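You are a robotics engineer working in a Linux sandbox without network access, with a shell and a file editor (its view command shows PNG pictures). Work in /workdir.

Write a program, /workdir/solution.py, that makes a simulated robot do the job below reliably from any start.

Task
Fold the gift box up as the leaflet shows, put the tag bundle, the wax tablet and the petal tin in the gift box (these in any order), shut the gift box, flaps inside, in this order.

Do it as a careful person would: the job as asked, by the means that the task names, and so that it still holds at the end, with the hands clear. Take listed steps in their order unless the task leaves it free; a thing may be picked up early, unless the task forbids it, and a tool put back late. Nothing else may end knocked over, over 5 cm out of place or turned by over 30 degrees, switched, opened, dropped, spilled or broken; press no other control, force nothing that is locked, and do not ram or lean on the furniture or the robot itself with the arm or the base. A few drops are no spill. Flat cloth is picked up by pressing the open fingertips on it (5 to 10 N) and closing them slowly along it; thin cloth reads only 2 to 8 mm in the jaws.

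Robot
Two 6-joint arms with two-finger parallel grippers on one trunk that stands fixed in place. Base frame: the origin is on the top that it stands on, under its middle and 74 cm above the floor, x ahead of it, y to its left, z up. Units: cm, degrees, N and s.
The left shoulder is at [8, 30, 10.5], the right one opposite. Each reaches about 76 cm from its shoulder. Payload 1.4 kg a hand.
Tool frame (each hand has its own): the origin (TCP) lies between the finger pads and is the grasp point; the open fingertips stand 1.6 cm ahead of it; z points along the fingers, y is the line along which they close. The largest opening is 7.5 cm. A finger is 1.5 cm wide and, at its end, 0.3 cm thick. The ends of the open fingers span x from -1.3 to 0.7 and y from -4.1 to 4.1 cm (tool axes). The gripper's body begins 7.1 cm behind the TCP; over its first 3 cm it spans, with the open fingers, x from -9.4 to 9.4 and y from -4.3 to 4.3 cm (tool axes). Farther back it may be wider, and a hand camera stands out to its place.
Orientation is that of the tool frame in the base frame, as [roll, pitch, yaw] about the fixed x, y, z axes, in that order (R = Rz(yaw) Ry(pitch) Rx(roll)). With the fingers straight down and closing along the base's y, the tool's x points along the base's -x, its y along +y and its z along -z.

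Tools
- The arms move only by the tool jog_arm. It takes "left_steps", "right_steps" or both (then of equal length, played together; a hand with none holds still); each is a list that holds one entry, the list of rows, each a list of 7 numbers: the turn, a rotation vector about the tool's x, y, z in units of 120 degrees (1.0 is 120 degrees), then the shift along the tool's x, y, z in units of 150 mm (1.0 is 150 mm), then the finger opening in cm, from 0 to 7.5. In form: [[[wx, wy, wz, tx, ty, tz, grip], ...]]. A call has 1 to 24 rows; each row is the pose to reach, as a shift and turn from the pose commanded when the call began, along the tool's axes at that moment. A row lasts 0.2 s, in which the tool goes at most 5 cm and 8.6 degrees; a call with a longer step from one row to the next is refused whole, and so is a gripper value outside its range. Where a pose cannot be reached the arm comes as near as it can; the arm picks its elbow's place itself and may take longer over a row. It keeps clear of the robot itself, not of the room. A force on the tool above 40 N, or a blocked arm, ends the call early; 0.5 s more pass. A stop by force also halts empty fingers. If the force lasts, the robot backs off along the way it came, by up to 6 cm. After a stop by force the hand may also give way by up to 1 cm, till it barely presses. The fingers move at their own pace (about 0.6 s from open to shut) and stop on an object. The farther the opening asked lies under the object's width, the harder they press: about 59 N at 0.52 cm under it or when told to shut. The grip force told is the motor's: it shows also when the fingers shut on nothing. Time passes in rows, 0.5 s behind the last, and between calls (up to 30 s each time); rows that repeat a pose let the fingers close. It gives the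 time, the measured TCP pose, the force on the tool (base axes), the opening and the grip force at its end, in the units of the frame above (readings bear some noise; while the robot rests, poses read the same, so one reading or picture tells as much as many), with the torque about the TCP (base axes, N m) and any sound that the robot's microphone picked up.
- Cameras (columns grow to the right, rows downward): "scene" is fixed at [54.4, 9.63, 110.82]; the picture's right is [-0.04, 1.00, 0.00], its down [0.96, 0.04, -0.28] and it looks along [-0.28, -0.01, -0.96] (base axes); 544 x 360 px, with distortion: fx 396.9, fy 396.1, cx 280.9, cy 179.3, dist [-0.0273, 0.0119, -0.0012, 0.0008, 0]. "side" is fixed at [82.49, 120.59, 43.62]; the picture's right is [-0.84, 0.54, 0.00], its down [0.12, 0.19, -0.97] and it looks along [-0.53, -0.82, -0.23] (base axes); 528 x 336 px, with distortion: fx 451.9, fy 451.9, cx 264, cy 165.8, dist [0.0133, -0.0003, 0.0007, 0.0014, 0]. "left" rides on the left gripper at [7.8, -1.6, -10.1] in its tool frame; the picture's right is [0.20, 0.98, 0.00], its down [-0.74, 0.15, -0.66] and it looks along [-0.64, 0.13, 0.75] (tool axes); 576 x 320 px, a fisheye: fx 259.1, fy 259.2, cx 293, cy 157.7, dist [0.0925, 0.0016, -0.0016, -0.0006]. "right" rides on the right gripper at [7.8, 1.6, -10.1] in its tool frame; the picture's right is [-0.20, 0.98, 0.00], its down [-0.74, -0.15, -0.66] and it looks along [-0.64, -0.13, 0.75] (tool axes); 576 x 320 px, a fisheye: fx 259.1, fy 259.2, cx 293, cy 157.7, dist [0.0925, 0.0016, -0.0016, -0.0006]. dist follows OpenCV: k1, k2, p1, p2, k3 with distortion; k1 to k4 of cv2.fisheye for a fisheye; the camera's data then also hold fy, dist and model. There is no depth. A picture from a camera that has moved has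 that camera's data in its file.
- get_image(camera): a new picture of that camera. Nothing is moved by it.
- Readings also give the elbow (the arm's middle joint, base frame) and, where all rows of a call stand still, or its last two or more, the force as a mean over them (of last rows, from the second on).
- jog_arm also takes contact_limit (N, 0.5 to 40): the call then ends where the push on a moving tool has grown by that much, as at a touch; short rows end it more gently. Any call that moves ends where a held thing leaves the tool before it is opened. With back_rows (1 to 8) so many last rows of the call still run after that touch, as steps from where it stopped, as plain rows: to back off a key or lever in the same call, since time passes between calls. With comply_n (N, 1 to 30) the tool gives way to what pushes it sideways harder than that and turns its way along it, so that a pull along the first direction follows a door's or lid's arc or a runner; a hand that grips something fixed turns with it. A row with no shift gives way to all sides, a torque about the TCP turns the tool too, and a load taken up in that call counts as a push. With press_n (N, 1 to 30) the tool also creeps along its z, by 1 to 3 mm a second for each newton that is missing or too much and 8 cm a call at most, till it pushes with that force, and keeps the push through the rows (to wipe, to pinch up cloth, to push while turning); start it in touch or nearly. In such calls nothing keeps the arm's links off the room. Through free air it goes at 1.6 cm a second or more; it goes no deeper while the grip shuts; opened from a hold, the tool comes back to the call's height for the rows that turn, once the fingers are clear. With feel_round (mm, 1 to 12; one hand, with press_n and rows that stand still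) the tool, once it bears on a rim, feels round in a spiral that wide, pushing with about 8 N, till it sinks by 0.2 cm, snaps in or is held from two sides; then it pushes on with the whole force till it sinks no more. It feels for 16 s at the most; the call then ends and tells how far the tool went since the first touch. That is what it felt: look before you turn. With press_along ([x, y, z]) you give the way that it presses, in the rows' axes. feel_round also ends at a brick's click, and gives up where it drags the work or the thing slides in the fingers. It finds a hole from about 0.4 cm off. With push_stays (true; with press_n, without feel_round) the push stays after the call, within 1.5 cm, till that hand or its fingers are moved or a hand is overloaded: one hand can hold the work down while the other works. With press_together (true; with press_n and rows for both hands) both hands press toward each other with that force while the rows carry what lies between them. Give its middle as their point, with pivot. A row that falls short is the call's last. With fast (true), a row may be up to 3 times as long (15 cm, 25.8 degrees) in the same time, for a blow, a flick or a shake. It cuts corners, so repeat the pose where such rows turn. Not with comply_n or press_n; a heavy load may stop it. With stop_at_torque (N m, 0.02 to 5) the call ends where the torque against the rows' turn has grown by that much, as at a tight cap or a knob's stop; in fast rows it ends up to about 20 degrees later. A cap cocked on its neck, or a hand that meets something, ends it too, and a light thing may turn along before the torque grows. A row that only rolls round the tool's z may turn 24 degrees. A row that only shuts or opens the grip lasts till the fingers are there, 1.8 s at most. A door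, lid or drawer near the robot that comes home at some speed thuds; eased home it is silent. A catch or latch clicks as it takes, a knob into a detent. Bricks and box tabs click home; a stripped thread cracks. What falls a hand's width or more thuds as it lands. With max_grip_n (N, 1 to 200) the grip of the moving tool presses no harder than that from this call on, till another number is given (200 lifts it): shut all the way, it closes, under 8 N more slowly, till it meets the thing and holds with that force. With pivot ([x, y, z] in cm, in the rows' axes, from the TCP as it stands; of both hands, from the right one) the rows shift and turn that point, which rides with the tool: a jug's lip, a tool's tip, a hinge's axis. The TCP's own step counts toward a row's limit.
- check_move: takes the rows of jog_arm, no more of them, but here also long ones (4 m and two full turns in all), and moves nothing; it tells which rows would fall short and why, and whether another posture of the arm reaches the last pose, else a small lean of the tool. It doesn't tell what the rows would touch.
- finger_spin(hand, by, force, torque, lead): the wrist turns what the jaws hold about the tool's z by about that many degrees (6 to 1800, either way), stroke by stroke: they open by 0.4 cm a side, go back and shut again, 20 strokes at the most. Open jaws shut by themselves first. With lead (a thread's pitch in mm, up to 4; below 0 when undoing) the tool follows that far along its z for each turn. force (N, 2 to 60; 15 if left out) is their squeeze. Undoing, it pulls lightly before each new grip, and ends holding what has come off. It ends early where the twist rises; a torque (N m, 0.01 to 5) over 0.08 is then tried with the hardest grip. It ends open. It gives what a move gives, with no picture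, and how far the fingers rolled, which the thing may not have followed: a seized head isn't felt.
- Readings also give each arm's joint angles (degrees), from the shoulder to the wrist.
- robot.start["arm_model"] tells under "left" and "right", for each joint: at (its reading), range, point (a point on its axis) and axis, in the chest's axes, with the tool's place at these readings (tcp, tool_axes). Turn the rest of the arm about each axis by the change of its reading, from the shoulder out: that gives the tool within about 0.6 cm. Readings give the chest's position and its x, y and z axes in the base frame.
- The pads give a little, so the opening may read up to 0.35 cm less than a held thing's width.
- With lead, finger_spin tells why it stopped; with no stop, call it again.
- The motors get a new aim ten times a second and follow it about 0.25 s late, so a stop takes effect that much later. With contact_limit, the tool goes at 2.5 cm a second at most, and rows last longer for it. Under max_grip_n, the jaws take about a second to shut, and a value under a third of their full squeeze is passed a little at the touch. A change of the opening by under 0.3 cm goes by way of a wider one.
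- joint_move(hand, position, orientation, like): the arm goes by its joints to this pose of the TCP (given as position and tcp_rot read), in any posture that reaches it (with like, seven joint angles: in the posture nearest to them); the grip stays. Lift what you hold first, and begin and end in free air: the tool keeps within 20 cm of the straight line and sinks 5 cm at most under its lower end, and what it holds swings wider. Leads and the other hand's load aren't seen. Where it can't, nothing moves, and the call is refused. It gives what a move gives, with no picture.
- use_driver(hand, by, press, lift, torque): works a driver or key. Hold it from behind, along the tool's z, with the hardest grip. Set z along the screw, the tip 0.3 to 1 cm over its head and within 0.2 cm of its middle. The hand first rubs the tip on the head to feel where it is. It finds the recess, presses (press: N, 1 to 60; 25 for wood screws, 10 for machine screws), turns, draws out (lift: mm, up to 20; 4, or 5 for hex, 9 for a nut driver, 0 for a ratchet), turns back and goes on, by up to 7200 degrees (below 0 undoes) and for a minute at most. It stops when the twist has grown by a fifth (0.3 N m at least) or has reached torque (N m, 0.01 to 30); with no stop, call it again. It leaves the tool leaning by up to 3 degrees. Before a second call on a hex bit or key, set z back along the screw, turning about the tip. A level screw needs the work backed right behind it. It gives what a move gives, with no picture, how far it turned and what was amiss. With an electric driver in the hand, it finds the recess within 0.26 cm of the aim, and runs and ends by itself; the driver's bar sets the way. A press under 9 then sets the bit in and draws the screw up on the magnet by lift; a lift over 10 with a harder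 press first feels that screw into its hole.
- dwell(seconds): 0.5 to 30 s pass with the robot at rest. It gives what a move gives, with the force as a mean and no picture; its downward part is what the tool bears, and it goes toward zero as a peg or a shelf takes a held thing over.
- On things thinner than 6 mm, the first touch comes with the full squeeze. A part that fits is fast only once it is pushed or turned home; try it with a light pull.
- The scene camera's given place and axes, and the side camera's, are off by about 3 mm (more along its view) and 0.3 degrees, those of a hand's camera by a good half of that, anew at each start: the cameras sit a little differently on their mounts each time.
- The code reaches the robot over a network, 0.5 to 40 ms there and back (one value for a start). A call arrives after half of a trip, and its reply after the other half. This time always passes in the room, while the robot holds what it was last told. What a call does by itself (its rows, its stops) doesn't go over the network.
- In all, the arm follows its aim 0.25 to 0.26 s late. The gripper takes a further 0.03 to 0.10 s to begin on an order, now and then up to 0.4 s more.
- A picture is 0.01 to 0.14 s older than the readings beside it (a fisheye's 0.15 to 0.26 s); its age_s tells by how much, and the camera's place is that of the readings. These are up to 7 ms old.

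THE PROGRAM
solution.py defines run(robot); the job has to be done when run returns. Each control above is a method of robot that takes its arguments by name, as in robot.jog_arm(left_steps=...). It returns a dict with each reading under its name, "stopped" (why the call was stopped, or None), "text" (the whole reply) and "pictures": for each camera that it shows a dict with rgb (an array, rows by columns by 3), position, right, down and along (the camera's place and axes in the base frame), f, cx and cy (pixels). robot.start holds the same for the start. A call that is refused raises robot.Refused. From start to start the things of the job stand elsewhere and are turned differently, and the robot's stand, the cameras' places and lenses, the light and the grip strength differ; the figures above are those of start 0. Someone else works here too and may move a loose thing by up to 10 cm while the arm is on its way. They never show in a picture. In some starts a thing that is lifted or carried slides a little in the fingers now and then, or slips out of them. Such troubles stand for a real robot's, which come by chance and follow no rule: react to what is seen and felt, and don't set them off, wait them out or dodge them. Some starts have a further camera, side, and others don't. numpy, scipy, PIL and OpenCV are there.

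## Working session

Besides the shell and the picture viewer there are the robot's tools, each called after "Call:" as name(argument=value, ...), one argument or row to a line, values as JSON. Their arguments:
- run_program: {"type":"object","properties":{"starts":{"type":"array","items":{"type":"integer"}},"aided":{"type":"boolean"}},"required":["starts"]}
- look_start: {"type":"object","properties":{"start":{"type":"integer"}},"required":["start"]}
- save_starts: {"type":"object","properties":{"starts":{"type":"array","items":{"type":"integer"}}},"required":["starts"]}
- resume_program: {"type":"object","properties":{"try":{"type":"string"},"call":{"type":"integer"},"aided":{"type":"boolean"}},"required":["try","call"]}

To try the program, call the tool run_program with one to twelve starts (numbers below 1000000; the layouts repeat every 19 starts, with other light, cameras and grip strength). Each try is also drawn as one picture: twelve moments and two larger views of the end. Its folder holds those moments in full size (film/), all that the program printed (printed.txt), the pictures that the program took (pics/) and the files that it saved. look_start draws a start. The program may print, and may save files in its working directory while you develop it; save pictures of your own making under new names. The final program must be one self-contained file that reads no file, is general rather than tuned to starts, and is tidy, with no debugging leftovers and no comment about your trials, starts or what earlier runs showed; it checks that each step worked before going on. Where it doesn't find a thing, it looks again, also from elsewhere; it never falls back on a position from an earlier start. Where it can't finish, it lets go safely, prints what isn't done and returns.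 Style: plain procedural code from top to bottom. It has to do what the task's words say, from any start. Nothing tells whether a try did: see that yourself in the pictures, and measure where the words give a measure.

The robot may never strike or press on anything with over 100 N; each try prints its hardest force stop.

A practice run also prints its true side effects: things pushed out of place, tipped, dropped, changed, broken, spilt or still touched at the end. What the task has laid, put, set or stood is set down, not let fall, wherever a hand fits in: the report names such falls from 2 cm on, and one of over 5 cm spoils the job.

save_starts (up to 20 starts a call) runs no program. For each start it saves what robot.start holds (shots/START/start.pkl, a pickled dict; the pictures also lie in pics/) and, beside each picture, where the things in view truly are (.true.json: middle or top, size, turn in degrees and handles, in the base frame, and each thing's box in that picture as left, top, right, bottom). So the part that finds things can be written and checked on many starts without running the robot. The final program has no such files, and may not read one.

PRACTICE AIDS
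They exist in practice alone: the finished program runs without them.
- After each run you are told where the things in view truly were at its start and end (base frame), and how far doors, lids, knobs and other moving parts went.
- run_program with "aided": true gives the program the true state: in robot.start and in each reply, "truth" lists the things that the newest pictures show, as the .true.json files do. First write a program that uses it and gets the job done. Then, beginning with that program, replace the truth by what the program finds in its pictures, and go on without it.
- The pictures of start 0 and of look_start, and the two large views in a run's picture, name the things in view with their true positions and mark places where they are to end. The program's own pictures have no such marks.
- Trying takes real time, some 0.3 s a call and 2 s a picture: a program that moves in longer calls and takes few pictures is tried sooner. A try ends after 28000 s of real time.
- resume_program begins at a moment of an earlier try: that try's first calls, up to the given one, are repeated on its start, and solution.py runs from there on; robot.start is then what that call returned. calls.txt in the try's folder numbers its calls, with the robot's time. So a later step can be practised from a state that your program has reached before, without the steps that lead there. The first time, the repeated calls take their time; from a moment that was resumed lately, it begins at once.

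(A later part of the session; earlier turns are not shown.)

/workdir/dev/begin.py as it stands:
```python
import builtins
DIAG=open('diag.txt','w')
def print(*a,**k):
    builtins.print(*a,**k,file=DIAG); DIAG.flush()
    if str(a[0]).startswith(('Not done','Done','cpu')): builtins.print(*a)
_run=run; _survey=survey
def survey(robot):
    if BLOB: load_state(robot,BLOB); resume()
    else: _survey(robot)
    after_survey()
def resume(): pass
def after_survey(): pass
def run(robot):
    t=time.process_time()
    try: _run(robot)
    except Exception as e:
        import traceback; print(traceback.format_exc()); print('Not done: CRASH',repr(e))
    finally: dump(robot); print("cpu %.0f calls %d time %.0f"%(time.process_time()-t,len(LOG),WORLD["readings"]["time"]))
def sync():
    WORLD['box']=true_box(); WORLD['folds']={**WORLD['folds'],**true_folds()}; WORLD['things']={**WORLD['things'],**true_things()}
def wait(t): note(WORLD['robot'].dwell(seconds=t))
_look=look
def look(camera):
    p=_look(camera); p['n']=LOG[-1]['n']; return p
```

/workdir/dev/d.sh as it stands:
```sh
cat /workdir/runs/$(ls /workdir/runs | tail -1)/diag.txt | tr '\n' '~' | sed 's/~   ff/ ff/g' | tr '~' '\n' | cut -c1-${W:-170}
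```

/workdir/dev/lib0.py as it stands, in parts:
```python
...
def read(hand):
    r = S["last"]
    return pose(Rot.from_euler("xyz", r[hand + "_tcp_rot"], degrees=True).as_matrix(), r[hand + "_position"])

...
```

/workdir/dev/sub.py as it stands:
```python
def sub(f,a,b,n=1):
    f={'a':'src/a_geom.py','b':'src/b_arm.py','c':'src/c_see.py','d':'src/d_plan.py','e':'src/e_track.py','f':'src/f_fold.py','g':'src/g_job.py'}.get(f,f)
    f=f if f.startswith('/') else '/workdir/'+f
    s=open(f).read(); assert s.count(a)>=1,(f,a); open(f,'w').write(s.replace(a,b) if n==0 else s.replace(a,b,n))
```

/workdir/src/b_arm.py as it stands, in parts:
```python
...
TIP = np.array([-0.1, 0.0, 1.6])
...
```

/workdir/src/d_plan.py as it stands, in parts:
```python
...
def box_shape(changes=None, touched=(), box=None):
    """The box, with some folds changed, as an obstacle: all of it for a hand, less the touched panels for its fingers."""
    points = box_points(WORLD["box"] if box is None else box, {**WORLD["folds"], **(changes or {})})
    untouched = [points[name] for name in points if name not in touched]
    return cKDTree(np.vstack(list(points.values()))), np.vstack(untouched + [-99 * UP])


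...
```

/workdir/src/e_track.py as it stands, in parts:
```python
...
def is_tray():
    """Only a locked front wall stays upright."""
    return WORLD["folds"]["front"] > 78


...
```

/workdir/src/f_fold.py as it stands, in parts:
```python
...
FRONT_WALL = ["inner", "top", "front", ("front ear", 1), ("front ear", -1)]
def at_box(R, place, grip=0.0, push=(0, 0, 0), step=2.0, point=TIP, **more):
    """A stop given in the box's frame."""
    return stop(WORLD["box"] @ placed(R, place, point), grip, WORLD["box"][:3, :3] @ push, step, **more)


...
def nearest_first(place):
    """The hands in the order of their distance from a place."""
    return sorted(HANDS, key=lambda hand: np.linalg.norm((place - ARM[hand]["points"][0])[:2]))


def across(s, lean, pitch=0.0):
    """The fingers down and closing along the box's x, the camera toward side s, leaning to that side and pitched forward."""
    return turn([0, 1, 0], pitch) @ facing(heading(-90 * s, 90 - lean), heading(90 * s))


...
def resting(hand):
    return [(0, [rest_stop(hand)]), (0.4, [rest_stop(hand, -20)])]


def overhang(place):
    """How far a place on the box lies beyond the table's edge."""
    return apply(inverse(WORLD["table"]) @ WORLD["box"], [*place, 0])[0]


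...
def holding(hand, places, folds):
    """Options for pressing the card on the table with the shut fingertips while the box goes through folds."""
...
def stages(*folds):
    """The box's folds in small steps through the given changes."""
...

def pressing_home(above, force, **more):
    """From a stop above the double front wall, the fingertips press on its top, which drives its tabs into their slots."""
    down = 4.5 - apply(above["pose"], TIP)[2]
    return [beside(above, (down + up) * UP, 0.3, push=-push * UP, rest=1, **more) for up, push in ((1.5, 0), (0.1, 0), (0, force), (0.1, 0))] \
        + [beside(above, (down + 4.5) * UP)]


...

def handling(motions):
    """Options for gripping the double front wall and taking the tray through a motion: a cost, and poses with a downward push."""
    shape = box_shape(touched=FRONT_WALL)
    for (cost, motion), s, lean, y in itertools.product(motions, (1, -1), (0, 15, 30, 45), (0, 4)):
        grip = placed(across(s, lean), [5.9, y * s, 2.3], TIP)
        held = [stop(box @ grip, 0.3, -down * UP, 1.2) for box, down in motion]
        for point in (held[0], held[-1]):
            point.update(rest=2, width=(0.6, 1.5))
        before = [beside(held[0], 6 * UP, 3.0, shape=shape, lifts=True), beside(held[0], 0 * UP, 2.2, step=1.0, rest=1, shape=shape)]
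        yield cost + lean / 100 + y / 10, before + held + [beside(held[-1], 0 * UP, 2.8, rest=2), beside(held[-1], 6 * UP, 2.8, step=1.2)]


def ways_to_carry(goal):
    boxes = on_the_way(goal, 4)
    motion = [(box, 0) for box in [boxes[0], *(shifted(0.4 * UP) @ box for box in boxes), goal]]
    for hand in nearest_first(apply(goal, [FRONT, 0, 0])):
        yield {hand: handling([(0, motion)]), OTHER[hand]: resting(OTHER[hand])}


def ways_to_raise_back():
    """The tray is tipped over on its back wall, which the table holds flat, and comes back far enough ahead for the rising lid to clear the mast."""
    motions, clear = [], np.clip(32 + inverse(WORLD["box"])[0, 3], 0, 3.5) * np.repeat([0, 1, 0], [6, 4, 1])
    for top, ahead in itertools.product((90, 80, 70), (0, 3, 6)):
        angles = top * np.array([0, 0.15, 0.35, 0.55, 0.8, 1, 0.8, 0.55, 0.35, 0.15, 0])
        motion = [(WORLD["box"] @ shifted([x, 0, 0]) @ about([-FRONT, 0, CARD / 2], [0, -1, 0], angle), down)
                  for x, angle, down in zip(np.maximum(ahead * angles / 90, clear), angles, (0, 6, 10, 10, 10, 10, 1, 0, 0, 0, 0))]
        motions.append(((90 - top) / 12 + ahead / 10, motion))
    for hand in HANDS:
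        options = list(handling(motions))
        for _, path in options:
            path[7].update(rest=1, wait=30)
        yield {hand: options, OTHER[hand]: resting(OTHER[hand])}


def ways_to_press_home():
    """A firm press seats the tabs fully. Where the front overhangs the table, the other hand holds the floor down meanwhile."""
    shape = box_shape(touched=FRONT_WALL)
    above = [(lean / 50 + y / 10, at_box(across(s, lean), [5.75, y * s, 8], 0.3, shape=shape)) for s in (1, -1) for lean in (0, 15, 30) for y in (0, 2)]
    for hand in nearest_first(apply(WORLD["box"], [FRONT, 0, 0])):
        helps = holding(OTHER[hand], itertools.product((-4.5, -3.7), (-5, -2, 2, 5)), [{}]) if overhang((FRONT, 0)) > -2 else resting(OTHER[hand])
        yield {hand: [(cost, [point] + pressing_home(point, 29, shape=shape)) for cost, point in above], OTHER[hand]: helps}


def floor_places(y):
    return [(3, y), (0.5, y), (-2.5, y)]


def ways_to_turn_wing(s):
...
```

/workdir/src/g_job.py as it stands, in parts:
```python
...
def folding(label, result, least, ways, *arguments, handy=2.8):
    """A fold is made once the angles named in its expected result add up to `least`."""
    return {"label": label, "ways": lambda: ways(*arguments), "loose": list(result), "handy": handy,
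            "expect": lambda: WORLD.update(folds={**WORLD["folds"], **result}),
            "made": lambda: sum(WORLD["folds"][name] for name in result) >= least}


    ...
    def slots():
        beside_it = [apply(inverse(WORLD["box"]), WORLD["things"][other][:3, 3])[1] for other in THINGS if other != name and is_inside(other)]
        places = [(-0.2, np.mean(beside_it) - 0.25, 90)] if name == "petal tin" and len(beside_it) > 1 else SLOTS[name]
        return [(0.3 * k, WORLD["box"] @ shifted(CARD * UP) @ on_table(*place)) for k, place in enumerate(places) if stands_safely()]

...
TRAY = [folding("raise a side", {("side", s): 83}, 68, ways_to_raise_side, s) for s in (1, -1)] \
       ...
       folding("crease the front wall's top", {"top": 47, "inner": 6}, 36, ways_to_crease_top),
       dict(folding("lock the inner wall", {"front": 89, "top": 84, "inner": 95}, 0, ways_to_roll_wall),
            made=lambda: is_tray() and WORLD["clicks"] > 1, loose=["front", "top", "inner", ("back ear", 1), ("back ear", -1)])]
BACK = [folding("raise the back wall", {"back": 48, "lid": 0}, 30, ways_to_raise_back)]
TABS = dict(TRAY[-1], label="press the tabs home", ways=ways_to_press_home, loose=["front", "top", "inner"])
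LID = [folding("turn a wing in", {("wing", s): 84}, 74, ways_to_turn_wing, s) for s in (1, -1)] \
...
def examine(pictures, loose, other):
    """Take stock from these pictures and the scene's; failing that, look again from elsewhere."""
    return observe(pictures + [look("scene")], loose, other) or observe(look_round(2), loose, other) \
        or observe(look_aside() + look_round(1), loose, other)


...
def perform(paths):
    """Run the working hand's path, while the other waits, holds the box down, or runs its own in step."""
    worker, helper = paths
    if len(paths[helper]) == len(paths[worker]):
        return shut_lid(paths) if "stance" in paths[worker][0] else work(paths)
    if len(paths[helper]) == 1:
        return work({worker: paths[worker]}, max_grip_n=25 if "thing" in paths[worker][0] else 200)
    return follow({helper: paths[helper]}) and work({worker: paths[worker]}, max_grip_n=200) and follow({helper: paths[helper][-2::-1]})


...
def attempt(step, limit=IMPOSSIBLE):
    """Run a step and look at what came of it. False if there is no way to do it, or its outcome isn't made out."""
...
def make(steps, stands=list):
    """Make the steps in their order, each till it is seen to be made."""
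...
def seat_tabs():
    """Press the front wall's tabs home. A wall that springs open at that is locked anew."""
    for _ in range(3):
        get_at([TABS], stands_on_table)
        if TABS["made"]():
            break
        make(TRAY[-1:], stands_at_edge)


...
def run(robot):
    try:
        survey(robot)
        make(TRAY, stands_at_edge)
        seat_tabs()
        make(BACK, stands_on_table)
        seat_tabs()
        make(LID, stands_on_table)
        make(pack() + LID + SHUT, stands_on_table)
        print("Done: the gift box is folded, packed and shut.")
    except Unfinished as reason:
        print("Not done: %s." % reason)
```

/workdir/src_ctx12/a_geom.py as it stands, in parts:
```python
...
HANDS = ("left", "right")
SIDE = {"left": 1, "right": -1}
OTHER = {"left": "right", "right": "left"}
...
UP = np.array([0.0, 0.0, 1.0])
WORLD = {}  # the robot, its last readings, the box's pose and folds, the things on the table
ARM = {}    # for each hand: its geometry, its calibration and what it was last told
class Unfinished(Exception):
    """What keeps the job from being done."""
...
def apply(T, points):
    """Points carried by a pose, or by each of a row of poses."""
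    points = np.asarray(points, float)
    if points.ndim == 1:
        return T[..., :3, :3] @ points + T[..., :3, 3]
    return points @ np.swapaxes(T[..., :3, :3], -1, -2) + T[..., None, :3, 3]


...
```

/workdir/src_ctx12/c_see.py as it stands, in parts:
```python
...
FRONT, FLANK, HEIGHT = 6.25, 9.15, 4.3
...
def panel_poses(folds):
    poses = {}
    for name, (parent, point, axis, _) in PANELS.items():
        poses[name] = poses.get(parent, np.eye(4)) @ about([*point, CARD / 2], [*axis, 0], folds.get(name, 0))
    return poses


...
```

```bash
cd /workdir; python3 - <<'E'
exec(open('/workdir/dev/sub.py').read())
s=open('/workdir/src/f_fold.py').read()
a=s.index('def pressing_home'); b=s.index('def handling')
s=s[:a]+'''def pressing_home(R, x, y, force, **more):
    """The shut fingertips press on the inner edge of the double front wall's top, which drives its tabs into their slots."""
    return [at_box(R, [x, y, z], 0, -down * UP, rest=1, **more) for z, down in ((6, 0), (4.6, 0), (4.5, force), (4.6, 0))]


def ways_to_roll_wall():
    """One fingertip draws the inner wall over and presses it down, till the other can draw the front wall upright.
    The jaws then close on both walls, and slide down them to push the tabs home.
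    Unless these click, the jaws slide down again, then more firmly, and at last press on the wall's top."""
    folds = stages({}, {"front": 90, "top": 70}, {"top": 90, "inner": 90})
    shape = box_shape(touched=FRONT_WALL)
    front, top, inner = (WORLD["folds"][name] for name in ("front", "top", "inner"))
    rise = np.clip(160 - top - inner, front, 90) - front
    spots = [apply(panel_poses({"front": front + share * rise, "top": top + more, "inner": inner})["inner"], [13.8, 0, 0])[::2]
             for share, more in ((0, 0), (0.25, 3), (0.73, 8), (1, 20))]
    (x, _, z), pull = apply(panel_poses({"front": front + rise})["front"], [10.55, 0, 0]), rise / 37
    way = [(spots[0][0] + 1.2, 10, 5, 0, 0), (*spots[0] + [1.2, 0.2], 5, 0, 0), (*spots[1], 5, pull, 0), (*spots[2], 5, 2 * pull, 0),
           (*spots[3], 5, 3 * pull, 2), (x - 3.5, min(z + 0.45, spots[3][1]), 4.6, 2 * pull, 6), (x - 3.1, z - 0.65, 3.7, 0, 8),
           (3.3, 3.4, 3.4, 4 - 4 * pull, 8), (3.4, 2.8, 3.2, 0, 9), (3.7, 1.9, 2.8, 0, 9), (4.2, 1.4, 2.3, 0, 6), (4.7, 1.1, 1.7, 0, 3)]
    pinch = [(5.9, 1.2, 0.2, 0), (5.5, 1.2, 0.2, 0), (6.3, 1.2, 0.2, 0), (5.9, 1.2, 0.87, 0), (5.9, 0.7, 0.87, 12),
             (6.1, 0.5, 0.87, 18), (5.9, 0.6, 0.87, 0)]
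    again = [(4.7, 1.1, 3.6, 0), (5.6, 1.1, 1.8, 0), *pinch, (5.9, 1, 1.5, 0), (5.9, 2.4, 1.5, -4), (5.9, 2.2, 0.78, 0), (5.9, 1.8, 0.78, 13),
             (5.9, 1.4, 0.78, 19), (6.1, 1.1, 0.78, 20), (5.7, 1.1, 0.78, 20), (5.9, 1.2, 0.78, 0)]
    for hand in nearest_first(WORLD["box"][:3, 3]):
        s, options = SIDE[hand], []
        for lean, y in itertools.product((0, 12, 24, 36), (0, 2 * s)):
            R = across(s, lean)
            path = [at_box(R, [x, y, z], grip, [-back, 0, -down], 0.8, TIP - R[0] * grip / 2, shape=shape) for x, z, grip, back, down in way]
            for k, point in enumerate(path[3:]):
                point.update(insist=np.array([1, 1, 6]) if k in (2, 3) else 6)
            path += [at_box(R, [x, y, z], grip, -down * UP, rest=1, width=(0.6, 2.2)) for x, z, grip, down in pinch]
            path += [at_box(R, [x, y, z], grip, -down * UP, rest=1, unless=2) for x, z, grip, down in again]
            path += [at_box(R, [5.9, y, 1.3], 3.0, rest=1, shape=shape), at_box(R, [5.9, y, 7], 3.0, rest=0)]
            options.append((lean / 100 + abs(y) / 10, path + pressing_home(R, 5.75, y, 18, unless=2) + [at_box(R, [5.9, y, 9], 3.0)]))
        yield {hand: options, OTHER[hand]: holding(OTHER[hand], [(-3, -2 * s), (-3, -5 * s), (-1.5, -5 * s)], folds)}


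'''+s[b:]
a=s.index('def ways_to_press_home'); b=s.index('def floor_places')
s=s[:a]+'''def ways_to_press_home():
    """Two firm presses seat the tabs fully. Where the front overhangs the table, the other hand holds the floor down meanwhile."""
    shape, options = box_shape(touched=FRONT_WALL), []
    for s, lean, y in itertools.product((1, -1), (0, 15, 30), (0, 2)):
        R = across(s, lean)
        above = at_box(R, [5.8, y * s, 8], shape=shape)
        options.append((lean / 50 + y / 10, [above, *(point for x in (5.9, 5.6) for point in pressing_home(R, x, y * s, 28, shape=shape)), above]))
    for hand in nearest_first(apply(WORLD["box"], [FRONT, 0, 0])):
        places = list(itertools.product((-4.5, -3.7), (-5, -2, 2, 5)))
        yield {hand: options, OTHER[hand]: holding(OTHER[hand], places, [{}]) if overhang((FRONT, 0)) > -2 else resting(OTHER[hand])}


'''+s[b:]
open('/workdir/src/f_fold.py','w').write(s)
sub('f','''def handling(motions):''','''def handling(motions, squeeze):''')
sub('f','''3.0, shape=shape, lifts=True)''','''3.0, shape=shape, lifts=True, squeeze=squeeze)''')
sub('f','''handling([(0, motion)])''','''handling([(0, motion)], 25)''')
sub('f','''list(handling(motions))''','''list(handling(motions, 200))''')
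sub('g','''max_grip_n=25 if "thing" in paths[worker][0] else 200)''','''max_grip_n=paths[worker][0].get("squeeze", 25))''')
sub('g','''       dict(folding("lock the inner wall", {"front": 89, "top": 84, "inner": 95}, 0, ways_to_roll_wall),
            made=lambda: is_tray() and WORLD["clicks"] > 1, loose=''','''       dict(folding("lock the inner wall", {"front": 89, "top": 84, "inner": 95}, 0, ways_to_roll_wall),
            made=is_tray, loose=''')
sub('g','''    """Press the front wall's tabs home. A wall that springs open at that is locked anew."""''','''    """Press the front wall's tabs home till both have clicked. A wall that springs open at that is locked anew."""''')
sub('g','''        if TABS["made"]():
            break''','''        if is_tray() and WORLD["clicks"] > 1:
            break''')
sub('g','''        make(LID, stands_on_table)
''','''        make(LID, stands_on_table)
        seat_tabs()
''')
E
grep -n "top\b.*inner\|scan_folds" src/e_track.py | head -3
cat > dev/x56.py <<'E'
def after_survey():
    if LOOSE: examine([], LOOSE, WORLD["folds"])
    for h in HANDS: ARM[h]['failed']=[]
    attempt(TRAY[-1])
    if is_tray(): attempt(TABS)
    raise Unfinished('test')
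LOOSE=[]
E
dev/mk.sh x56 066_start63 264; grep -E "after crease|after lock" runs/052_start21/diag.txt runs/066_start67/diag.txt runs/059_start42/diag.txt | cut -c1-70
```

```text
20:def scan_folds(pictures, loose, guesses):
54:        scan_folds(pictures, loose, guesses)
127:LOCKED = {"top": 84, "inner": 95, ("side", 1): 89, ("side", -1): 89, ("front ear", 1): 90, ("front ear", -1): 90}
runs/052_start21/diag.txt:[268] after crease the front wall's top: box
runs/052_start21/diag.txt:[320] after lock the inner wall: box(-0.2 -0
runs/052_start21/diag.txt:[375] after lock the inner wall: box(-0.3 0.
runs/052_start21/diag.txt:[425] after lock the inner wall: box(-0.2 0.
runs/052_start21/diag.txt:[458] after lock the inner wall: box(-0.1 0.
runs/066_start67/diag.txt:[253] after crease the front wall's top: box
runs/066_start67/diag.txt:[305] after lock the inner wall: box(-0.2 0.
runs/059_start42/diag.txt:[254] after crease the front wall's top: box
runs/059_start42/diag.txt:[305] after lock the inner wall: box(-0.1 0.
```

Call:
resume_program(
  try="066_start63",
  call=264,
  aided=true,
)

```text
start 63: the program ran to its end; ended at 897 s after 54 calls; force stops 0; side effects: none; picture: runs/068_start63/film.png
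truly, at the start (base frame, cm): gift box middle [18.5, -9.0, 0.2], turned 89.0 degrees; tag bundle middle [24.5, -36.4, 0.8], turned -45.0 degrees; gift box inside top [18.3, -9.0, 0.3], turned 89.0 degrees; wax tablet middle [17.9, -48.0, 0.8], turned -111.0 degrees; petal tin middle [17.5, 13.9, 0.9], turned -156.0 degrees; gift box left front ear middle [26.8, -20.5, 0.2], turned to -0.0 degrees (shut 90.0, open 0.0); gift box inner wall middle [31.8, -9.3, 0.2], turned to -0.0 degrees (shut 90.0, open 0.0); gift box wall top middle [29.4, -9.3, 0.2], turned to -0.0 degrees (shut 90.0, open 0.0); gift box left side middle [18.2, -20.3, 0.2], turned to 0.0 degrees (shut 90.0, open 0.0); gift box front wall middle [26.9, -9.2, 0.2], turned to -0.0 degrees (shut 90.0, open 0.0); gift box right front ear middle [27.3, 2.1, 0.2], turned to -0.0 degrees (shut 90.0, open 0.0); gift box left back ear middle [9.8, -20.1, 0.2], turned to 0.0 degrees (shut 90.0, open 0.0); gift box right side middle [18.7, 2.3, 0.2], turned to 0.0 degrees (shut 90.0, open 0.0); gift box back wall middle [10.0, -8.8, 0.2], turned to -0.0 degrees (shut 90.0, open 0.0); gift box left lid wing middle [1.6, -18.9, 0.2], turned to 0.0 degrees (shut 90.0, open 0.0); gift box right back ear middle [10.4, 2.5, 0.2], turned to 0.0 degrees (shut 90.0, open 0.0)
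truly, at the end (base frame, cm): gift box middle [29.7, 0.1, 0.2], turned 93.0 degrees; tag bundle middle [24.5, -36.4, 0.8], turned -45.0 degrees; gift box inside top [29.5, 0.1, 0.3], turned 93.0 degrees; wax tablet middle [17.9, -48.0, 0.8], turned -111.0 degrees; petal tin middle [23.8, 20.2, 0.9], turned -111.0 degrees; gift box right side middle [29.3, 9.3, 2.3], turned to 89.4 degrees (shut 90.0, open 0.0); gift box right front ear middle [35.4, 6.8, 2.3], turned to 89.5 degrees (shut 90.0, open 0.0); gift box left side middle [30.1, -9.0, 2.3], turned to 89.4 degrees (shut 90.0, open 0.0); gift box left front ear middle [35.9, -6.1, 2.3], turned to 89.5 degrees (shut 90.0, open 0.0); gift box wall top middle [35.7, 0.4, 4.4], turned to 92.3 degrees (shut 90.0, open 0.0); gift box left back ear middle [23.8, -6.9, 2.3], turned to 83.0 degrees (shut 90.0, open 0.0); gift box right back ear middle [23.2, 6.6, 2.3], turned to 82.1 degrees (shut 90.0, open 0.0); gift box front wall middle [36.0, 0.4, 2.3], turned to 89.3 degrees (shut 90.0, open 0.0); gift box inner wall middle [35.3, 0.4, 2.3], turned to 86.7 degrees (shut 90.0, open 0.0); gift box left lid wing middle [13.6, -10.9, 0.2], turned to 0.4 degrees (shut 90.0, open 0.0); gift box right lid wing middle [12.7, 9.6, 0.2], turned to 0.4 degrees (shut 90.0, open 0.0)
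truly, parts that move: gift box left front ear turns from 90 (shut) to 0 (open) degrees: -0 at the start, -11.6 to 140 on the way, 89.5 at the end; gift box inner wall turns from 90 (shut) to 0 (open) degrees: -0 at the start, -1.7 to 110.7 on the way, 86.7 at the end; gift box wall top turns from 90 (shut) to 0 (open) degrees: -0 at the start, -0 to 98.6 on the way, 92.3 at the end; gift box left side turns from 90 (shut) to 0 (open) degrees: 0 at the start, 0 to 139.9 on the way, 89.4 at the end; gift box front wall turns from 90 (shut) to 0 (open) degrees: -0 at the start, -0.2 to 92.7 on the way, 89.3 at the end; gift box right front ear turns from 90 (shut) to 0 (open) degrees: -0 at the start, -15.1 to 139.8 on the way, 89.5 at the end; gift box left back ear turns from 90 (shut) to 0 (open) degrees: 0 at the start, -11.6 to 140.1 on the way, 83 at the end; gift box right side turns from 90 (shut) to 0 (open) degrees: 0 at the start, 0 to 141.6 on the way, 89.4 at the end
Not done: test.
cpu 36 calls 54 time 897
```

```bash
cd /workdir; cat > dev/e.sh <<'E'
sh /workdir/dev/d.sh | sed -E 's/(FE|BE|S|W)[+-]=[0-9]+ ?//g; s/box\([^)]*\) //; s/([ (-])0\.([0-9])/\1.\2/g; s/ the / /g' | cut -c1-${W:-110}
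E
sh dev/e.sh
```

```text
PLAN lock inner wall 2.06 | l az-90 dip66 cam90 palm .4 fingers 1.4 | r az11 dip50 cam-87 | gap 3.4
[271] see  .95 sll(.1 -.1 .4) slr(-.0 -.1 -.0) ERR IW 8/1
[273]   4: FW=87 WT=54 IW=2 | l tip(7.2 1.8 6.5) d(-.3 -.1 -.2) F(8 -4 2) w4.98
[274]   5: FW=92 WT=56 IW=7 | l tip(6.4 1.9 6.2) d(.5 -.1 .5) F(9 -2 5) w4.98
[275]   6: WT=60 IW=14 | l tip(6.0 1.9 5.7) d(.6 -.1 .8) F(7 -0 9) w4.54
[276]   7: FW=91 WT=99 IW=25 | l tip(4.7 2.1 2.7) d(-.6 .2 -1.1) F(1 1 8) w3.70
[277]   8: IW=34 | l tip(5.0 2.4 2.4) d(-.2 .4 -1.0) F(4 -5 4) w3.34
[278]   9: IW=39 | l tip(4.9 2.2 2.1) d(-.3 .3 -.7) F(5 -4 5) w3.18
[279]   10: IW=46 | l tip(5.3 2.4 1.9) d(-.0 .5 -.0) F(-1 -2 5) w2.99
[280]   11: IW=54 | l tip(5.3 2.2 1.5) d(-.2 .3 .1) F(-2 1 4) w2.66
[281]   12: WT=88 IW=72 | l tip(5.5 2.1 1.6) d(-.2 .2 .5) F(-5 6 2) w2.03
[282]   13: WT=70 IW=110 | l tip(6.1 2.2 1.7) d(.1 .3 .5) F(-8 7 2) w0.85
[283]   14: | l tip(6.0 2.1 1.7) d(.3 .2 .5) F(4 -0 8) w0.84
[284]   15: | l tip(6.2 2.3 1.7) d(-.3 .3 .5) F(-8 5 2) w0.84
[285]   16: FW=90 IW=109 | l tip(6.0 2.1 1.4) d(-.0 .1 .2) F(2 -0 6) w1.01
   [286] heard: click, click
[286]   17: WT=80 IW=100 | l tip(6.1 2.3 .4) d(.0 .3 -.3) F(3 -0 15) w0.94
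[287]   18: | l tip(6.2 2.4 .3) d(-.0 .4 -.2) F(-3 2 18) w0.93
[288]   19: | l tip(6.0 2.1 .6) d(-.0 .1 .0) F(4 -1 2) w0.94
[289]   37: IW=99 | l tip(5.9 2.0 1.1) d(-.1 -.0 -.3) F(-0 1 -4) w3.06
[290]   38: | l tip(6.3 1.9 6.9) d(.2 -.1 -.1) F(-0 -0 -3) w3.06
[291]   43: | l tip(6.1 1.7 8.7) d(.1 -.3 -.3) F(1 1 -3) w3.06
[297] see FW,WT,IW,BE+,BE- .97 FW=86 WT=84 IW=95 sll(.1 -.1 .5) slr(-.2 -.2 -.6) ERR box(.14 -.04 .3)
[297] after lock inner wall: FW=89 WT=80 IW=99
PLAN press tabs home .86 | l az-90 dip75 cam90 | r az12 dip50 cam-85 | gap 4.1
[302] see  .97 sll(.1 -.2 .3) slr(-.1 -.0 .1) ERR box(.17 -.03 .2)
[304]   2: | l tip(5.9 .2 5.9) d(-.0 .2 -.1) F(0 -1 3)
[305]   3: | l tip(5.7 .1 4.7) d(-.3 .1 .1) F(0 -0 4)
[306]   4: WT=92 IW=87 | l tip(5.5 .5 3.6) d(-.4 .5 -.9) F(0 -4 29)
[307]   5: | l tip(6.0 -.1 5.1) d(.1 -.0 .5) F(-2 1 -2)
[308]   6: | l tip(5.6 -.1 5.7) d(.0 -.1 -.3) F(-0 1 -3)
[309]   7: | l tip(5.6 .2 4.3) d(-.0 .3 -.3) F(5 -5 1)
[310]   8: | l tip(3.9 1.6 .2) d(-1.7 1.7 -4.3) F(2 -2 10)
[311]   9: | l tip(5.5 .2 4.3) d(-.1 .2 -.3) F(-2 1 -3)
[312]   10: | l tip(6.0 -.2 7.6) d(.2 -.2 -.4) F(-3 2 -2)
[318] see FW,WT,IW .97 FW=87 WT=84 IW=95 sll(.1 -.2 .3) slr(-.2 -.1 -.4) ERR WT 84/92 IW 95/87
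[318] after press tabs home: FW=89 WT=92 IW=87
Not done: test.
cpu 36 calls 54 time 897
```

```bash
cd /workdir; wc -l src/*.py; cat dev/mk.sh; cat dev/x56.py; ls runs | tail -20
```

```text
    98 src/a_geom.py
   279 src/b_arm.py
   372 src/c_see.py
   264 src/d_plan.py
    91 src/dbg.py
   180 src/e_track.py
   400 src/f_fold.py
   418 src/g_job.py
  2102 total
#!/bin/bash
# mk.sh experiment [run call]  -> solution.py (dev build); run+call embed the program state for resume_program
cd /workdir
cat src/[a-m]_*.py src/dbg.py dev/begin.py dev/$1.py > solution.py
if [ -n "$2" ]; then python3 - $2 $3 >> solution.py <<'PY'
import pickle,sys,glob,base64
L=pickle.load(open(sorted(glob.glob('runs/%s'%sys.argv[1]) or glob.glob('runs/%s*'%sys.argv[1]))[-1]+'/log.pkl','rb'))['log']
e=[e for e in L if e['n']==int(sys.argv[2])][0]
print("BLOB='%s'"%base64.b64encode(pickle.dumps({k:e[k] for k in ('arm','world','n')})).decode())
PY
else echo "BLOB=None" >> solution.py; fi
python3 -m py_compile solution.py
def after_survey():
    if LOOSE: examine([], LOOSE, WORLD["folds"])
    for h in HANDS: ARM[h]['failed']=[]
    attempt(TRAY[-1])
    if is_tray(): attempt(TABS)
    raise Unfinished('test')
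LOOSE=[]
060_start53
061_start53
062_start53
063_start53
064_start53
065_start53
066_start57
066_start58
066_start60
066_start62
066_start63
066_start64
066_start65
066_start66
066_start67
066_start69
066_start71
066_start72
067_start66
068_start63
```

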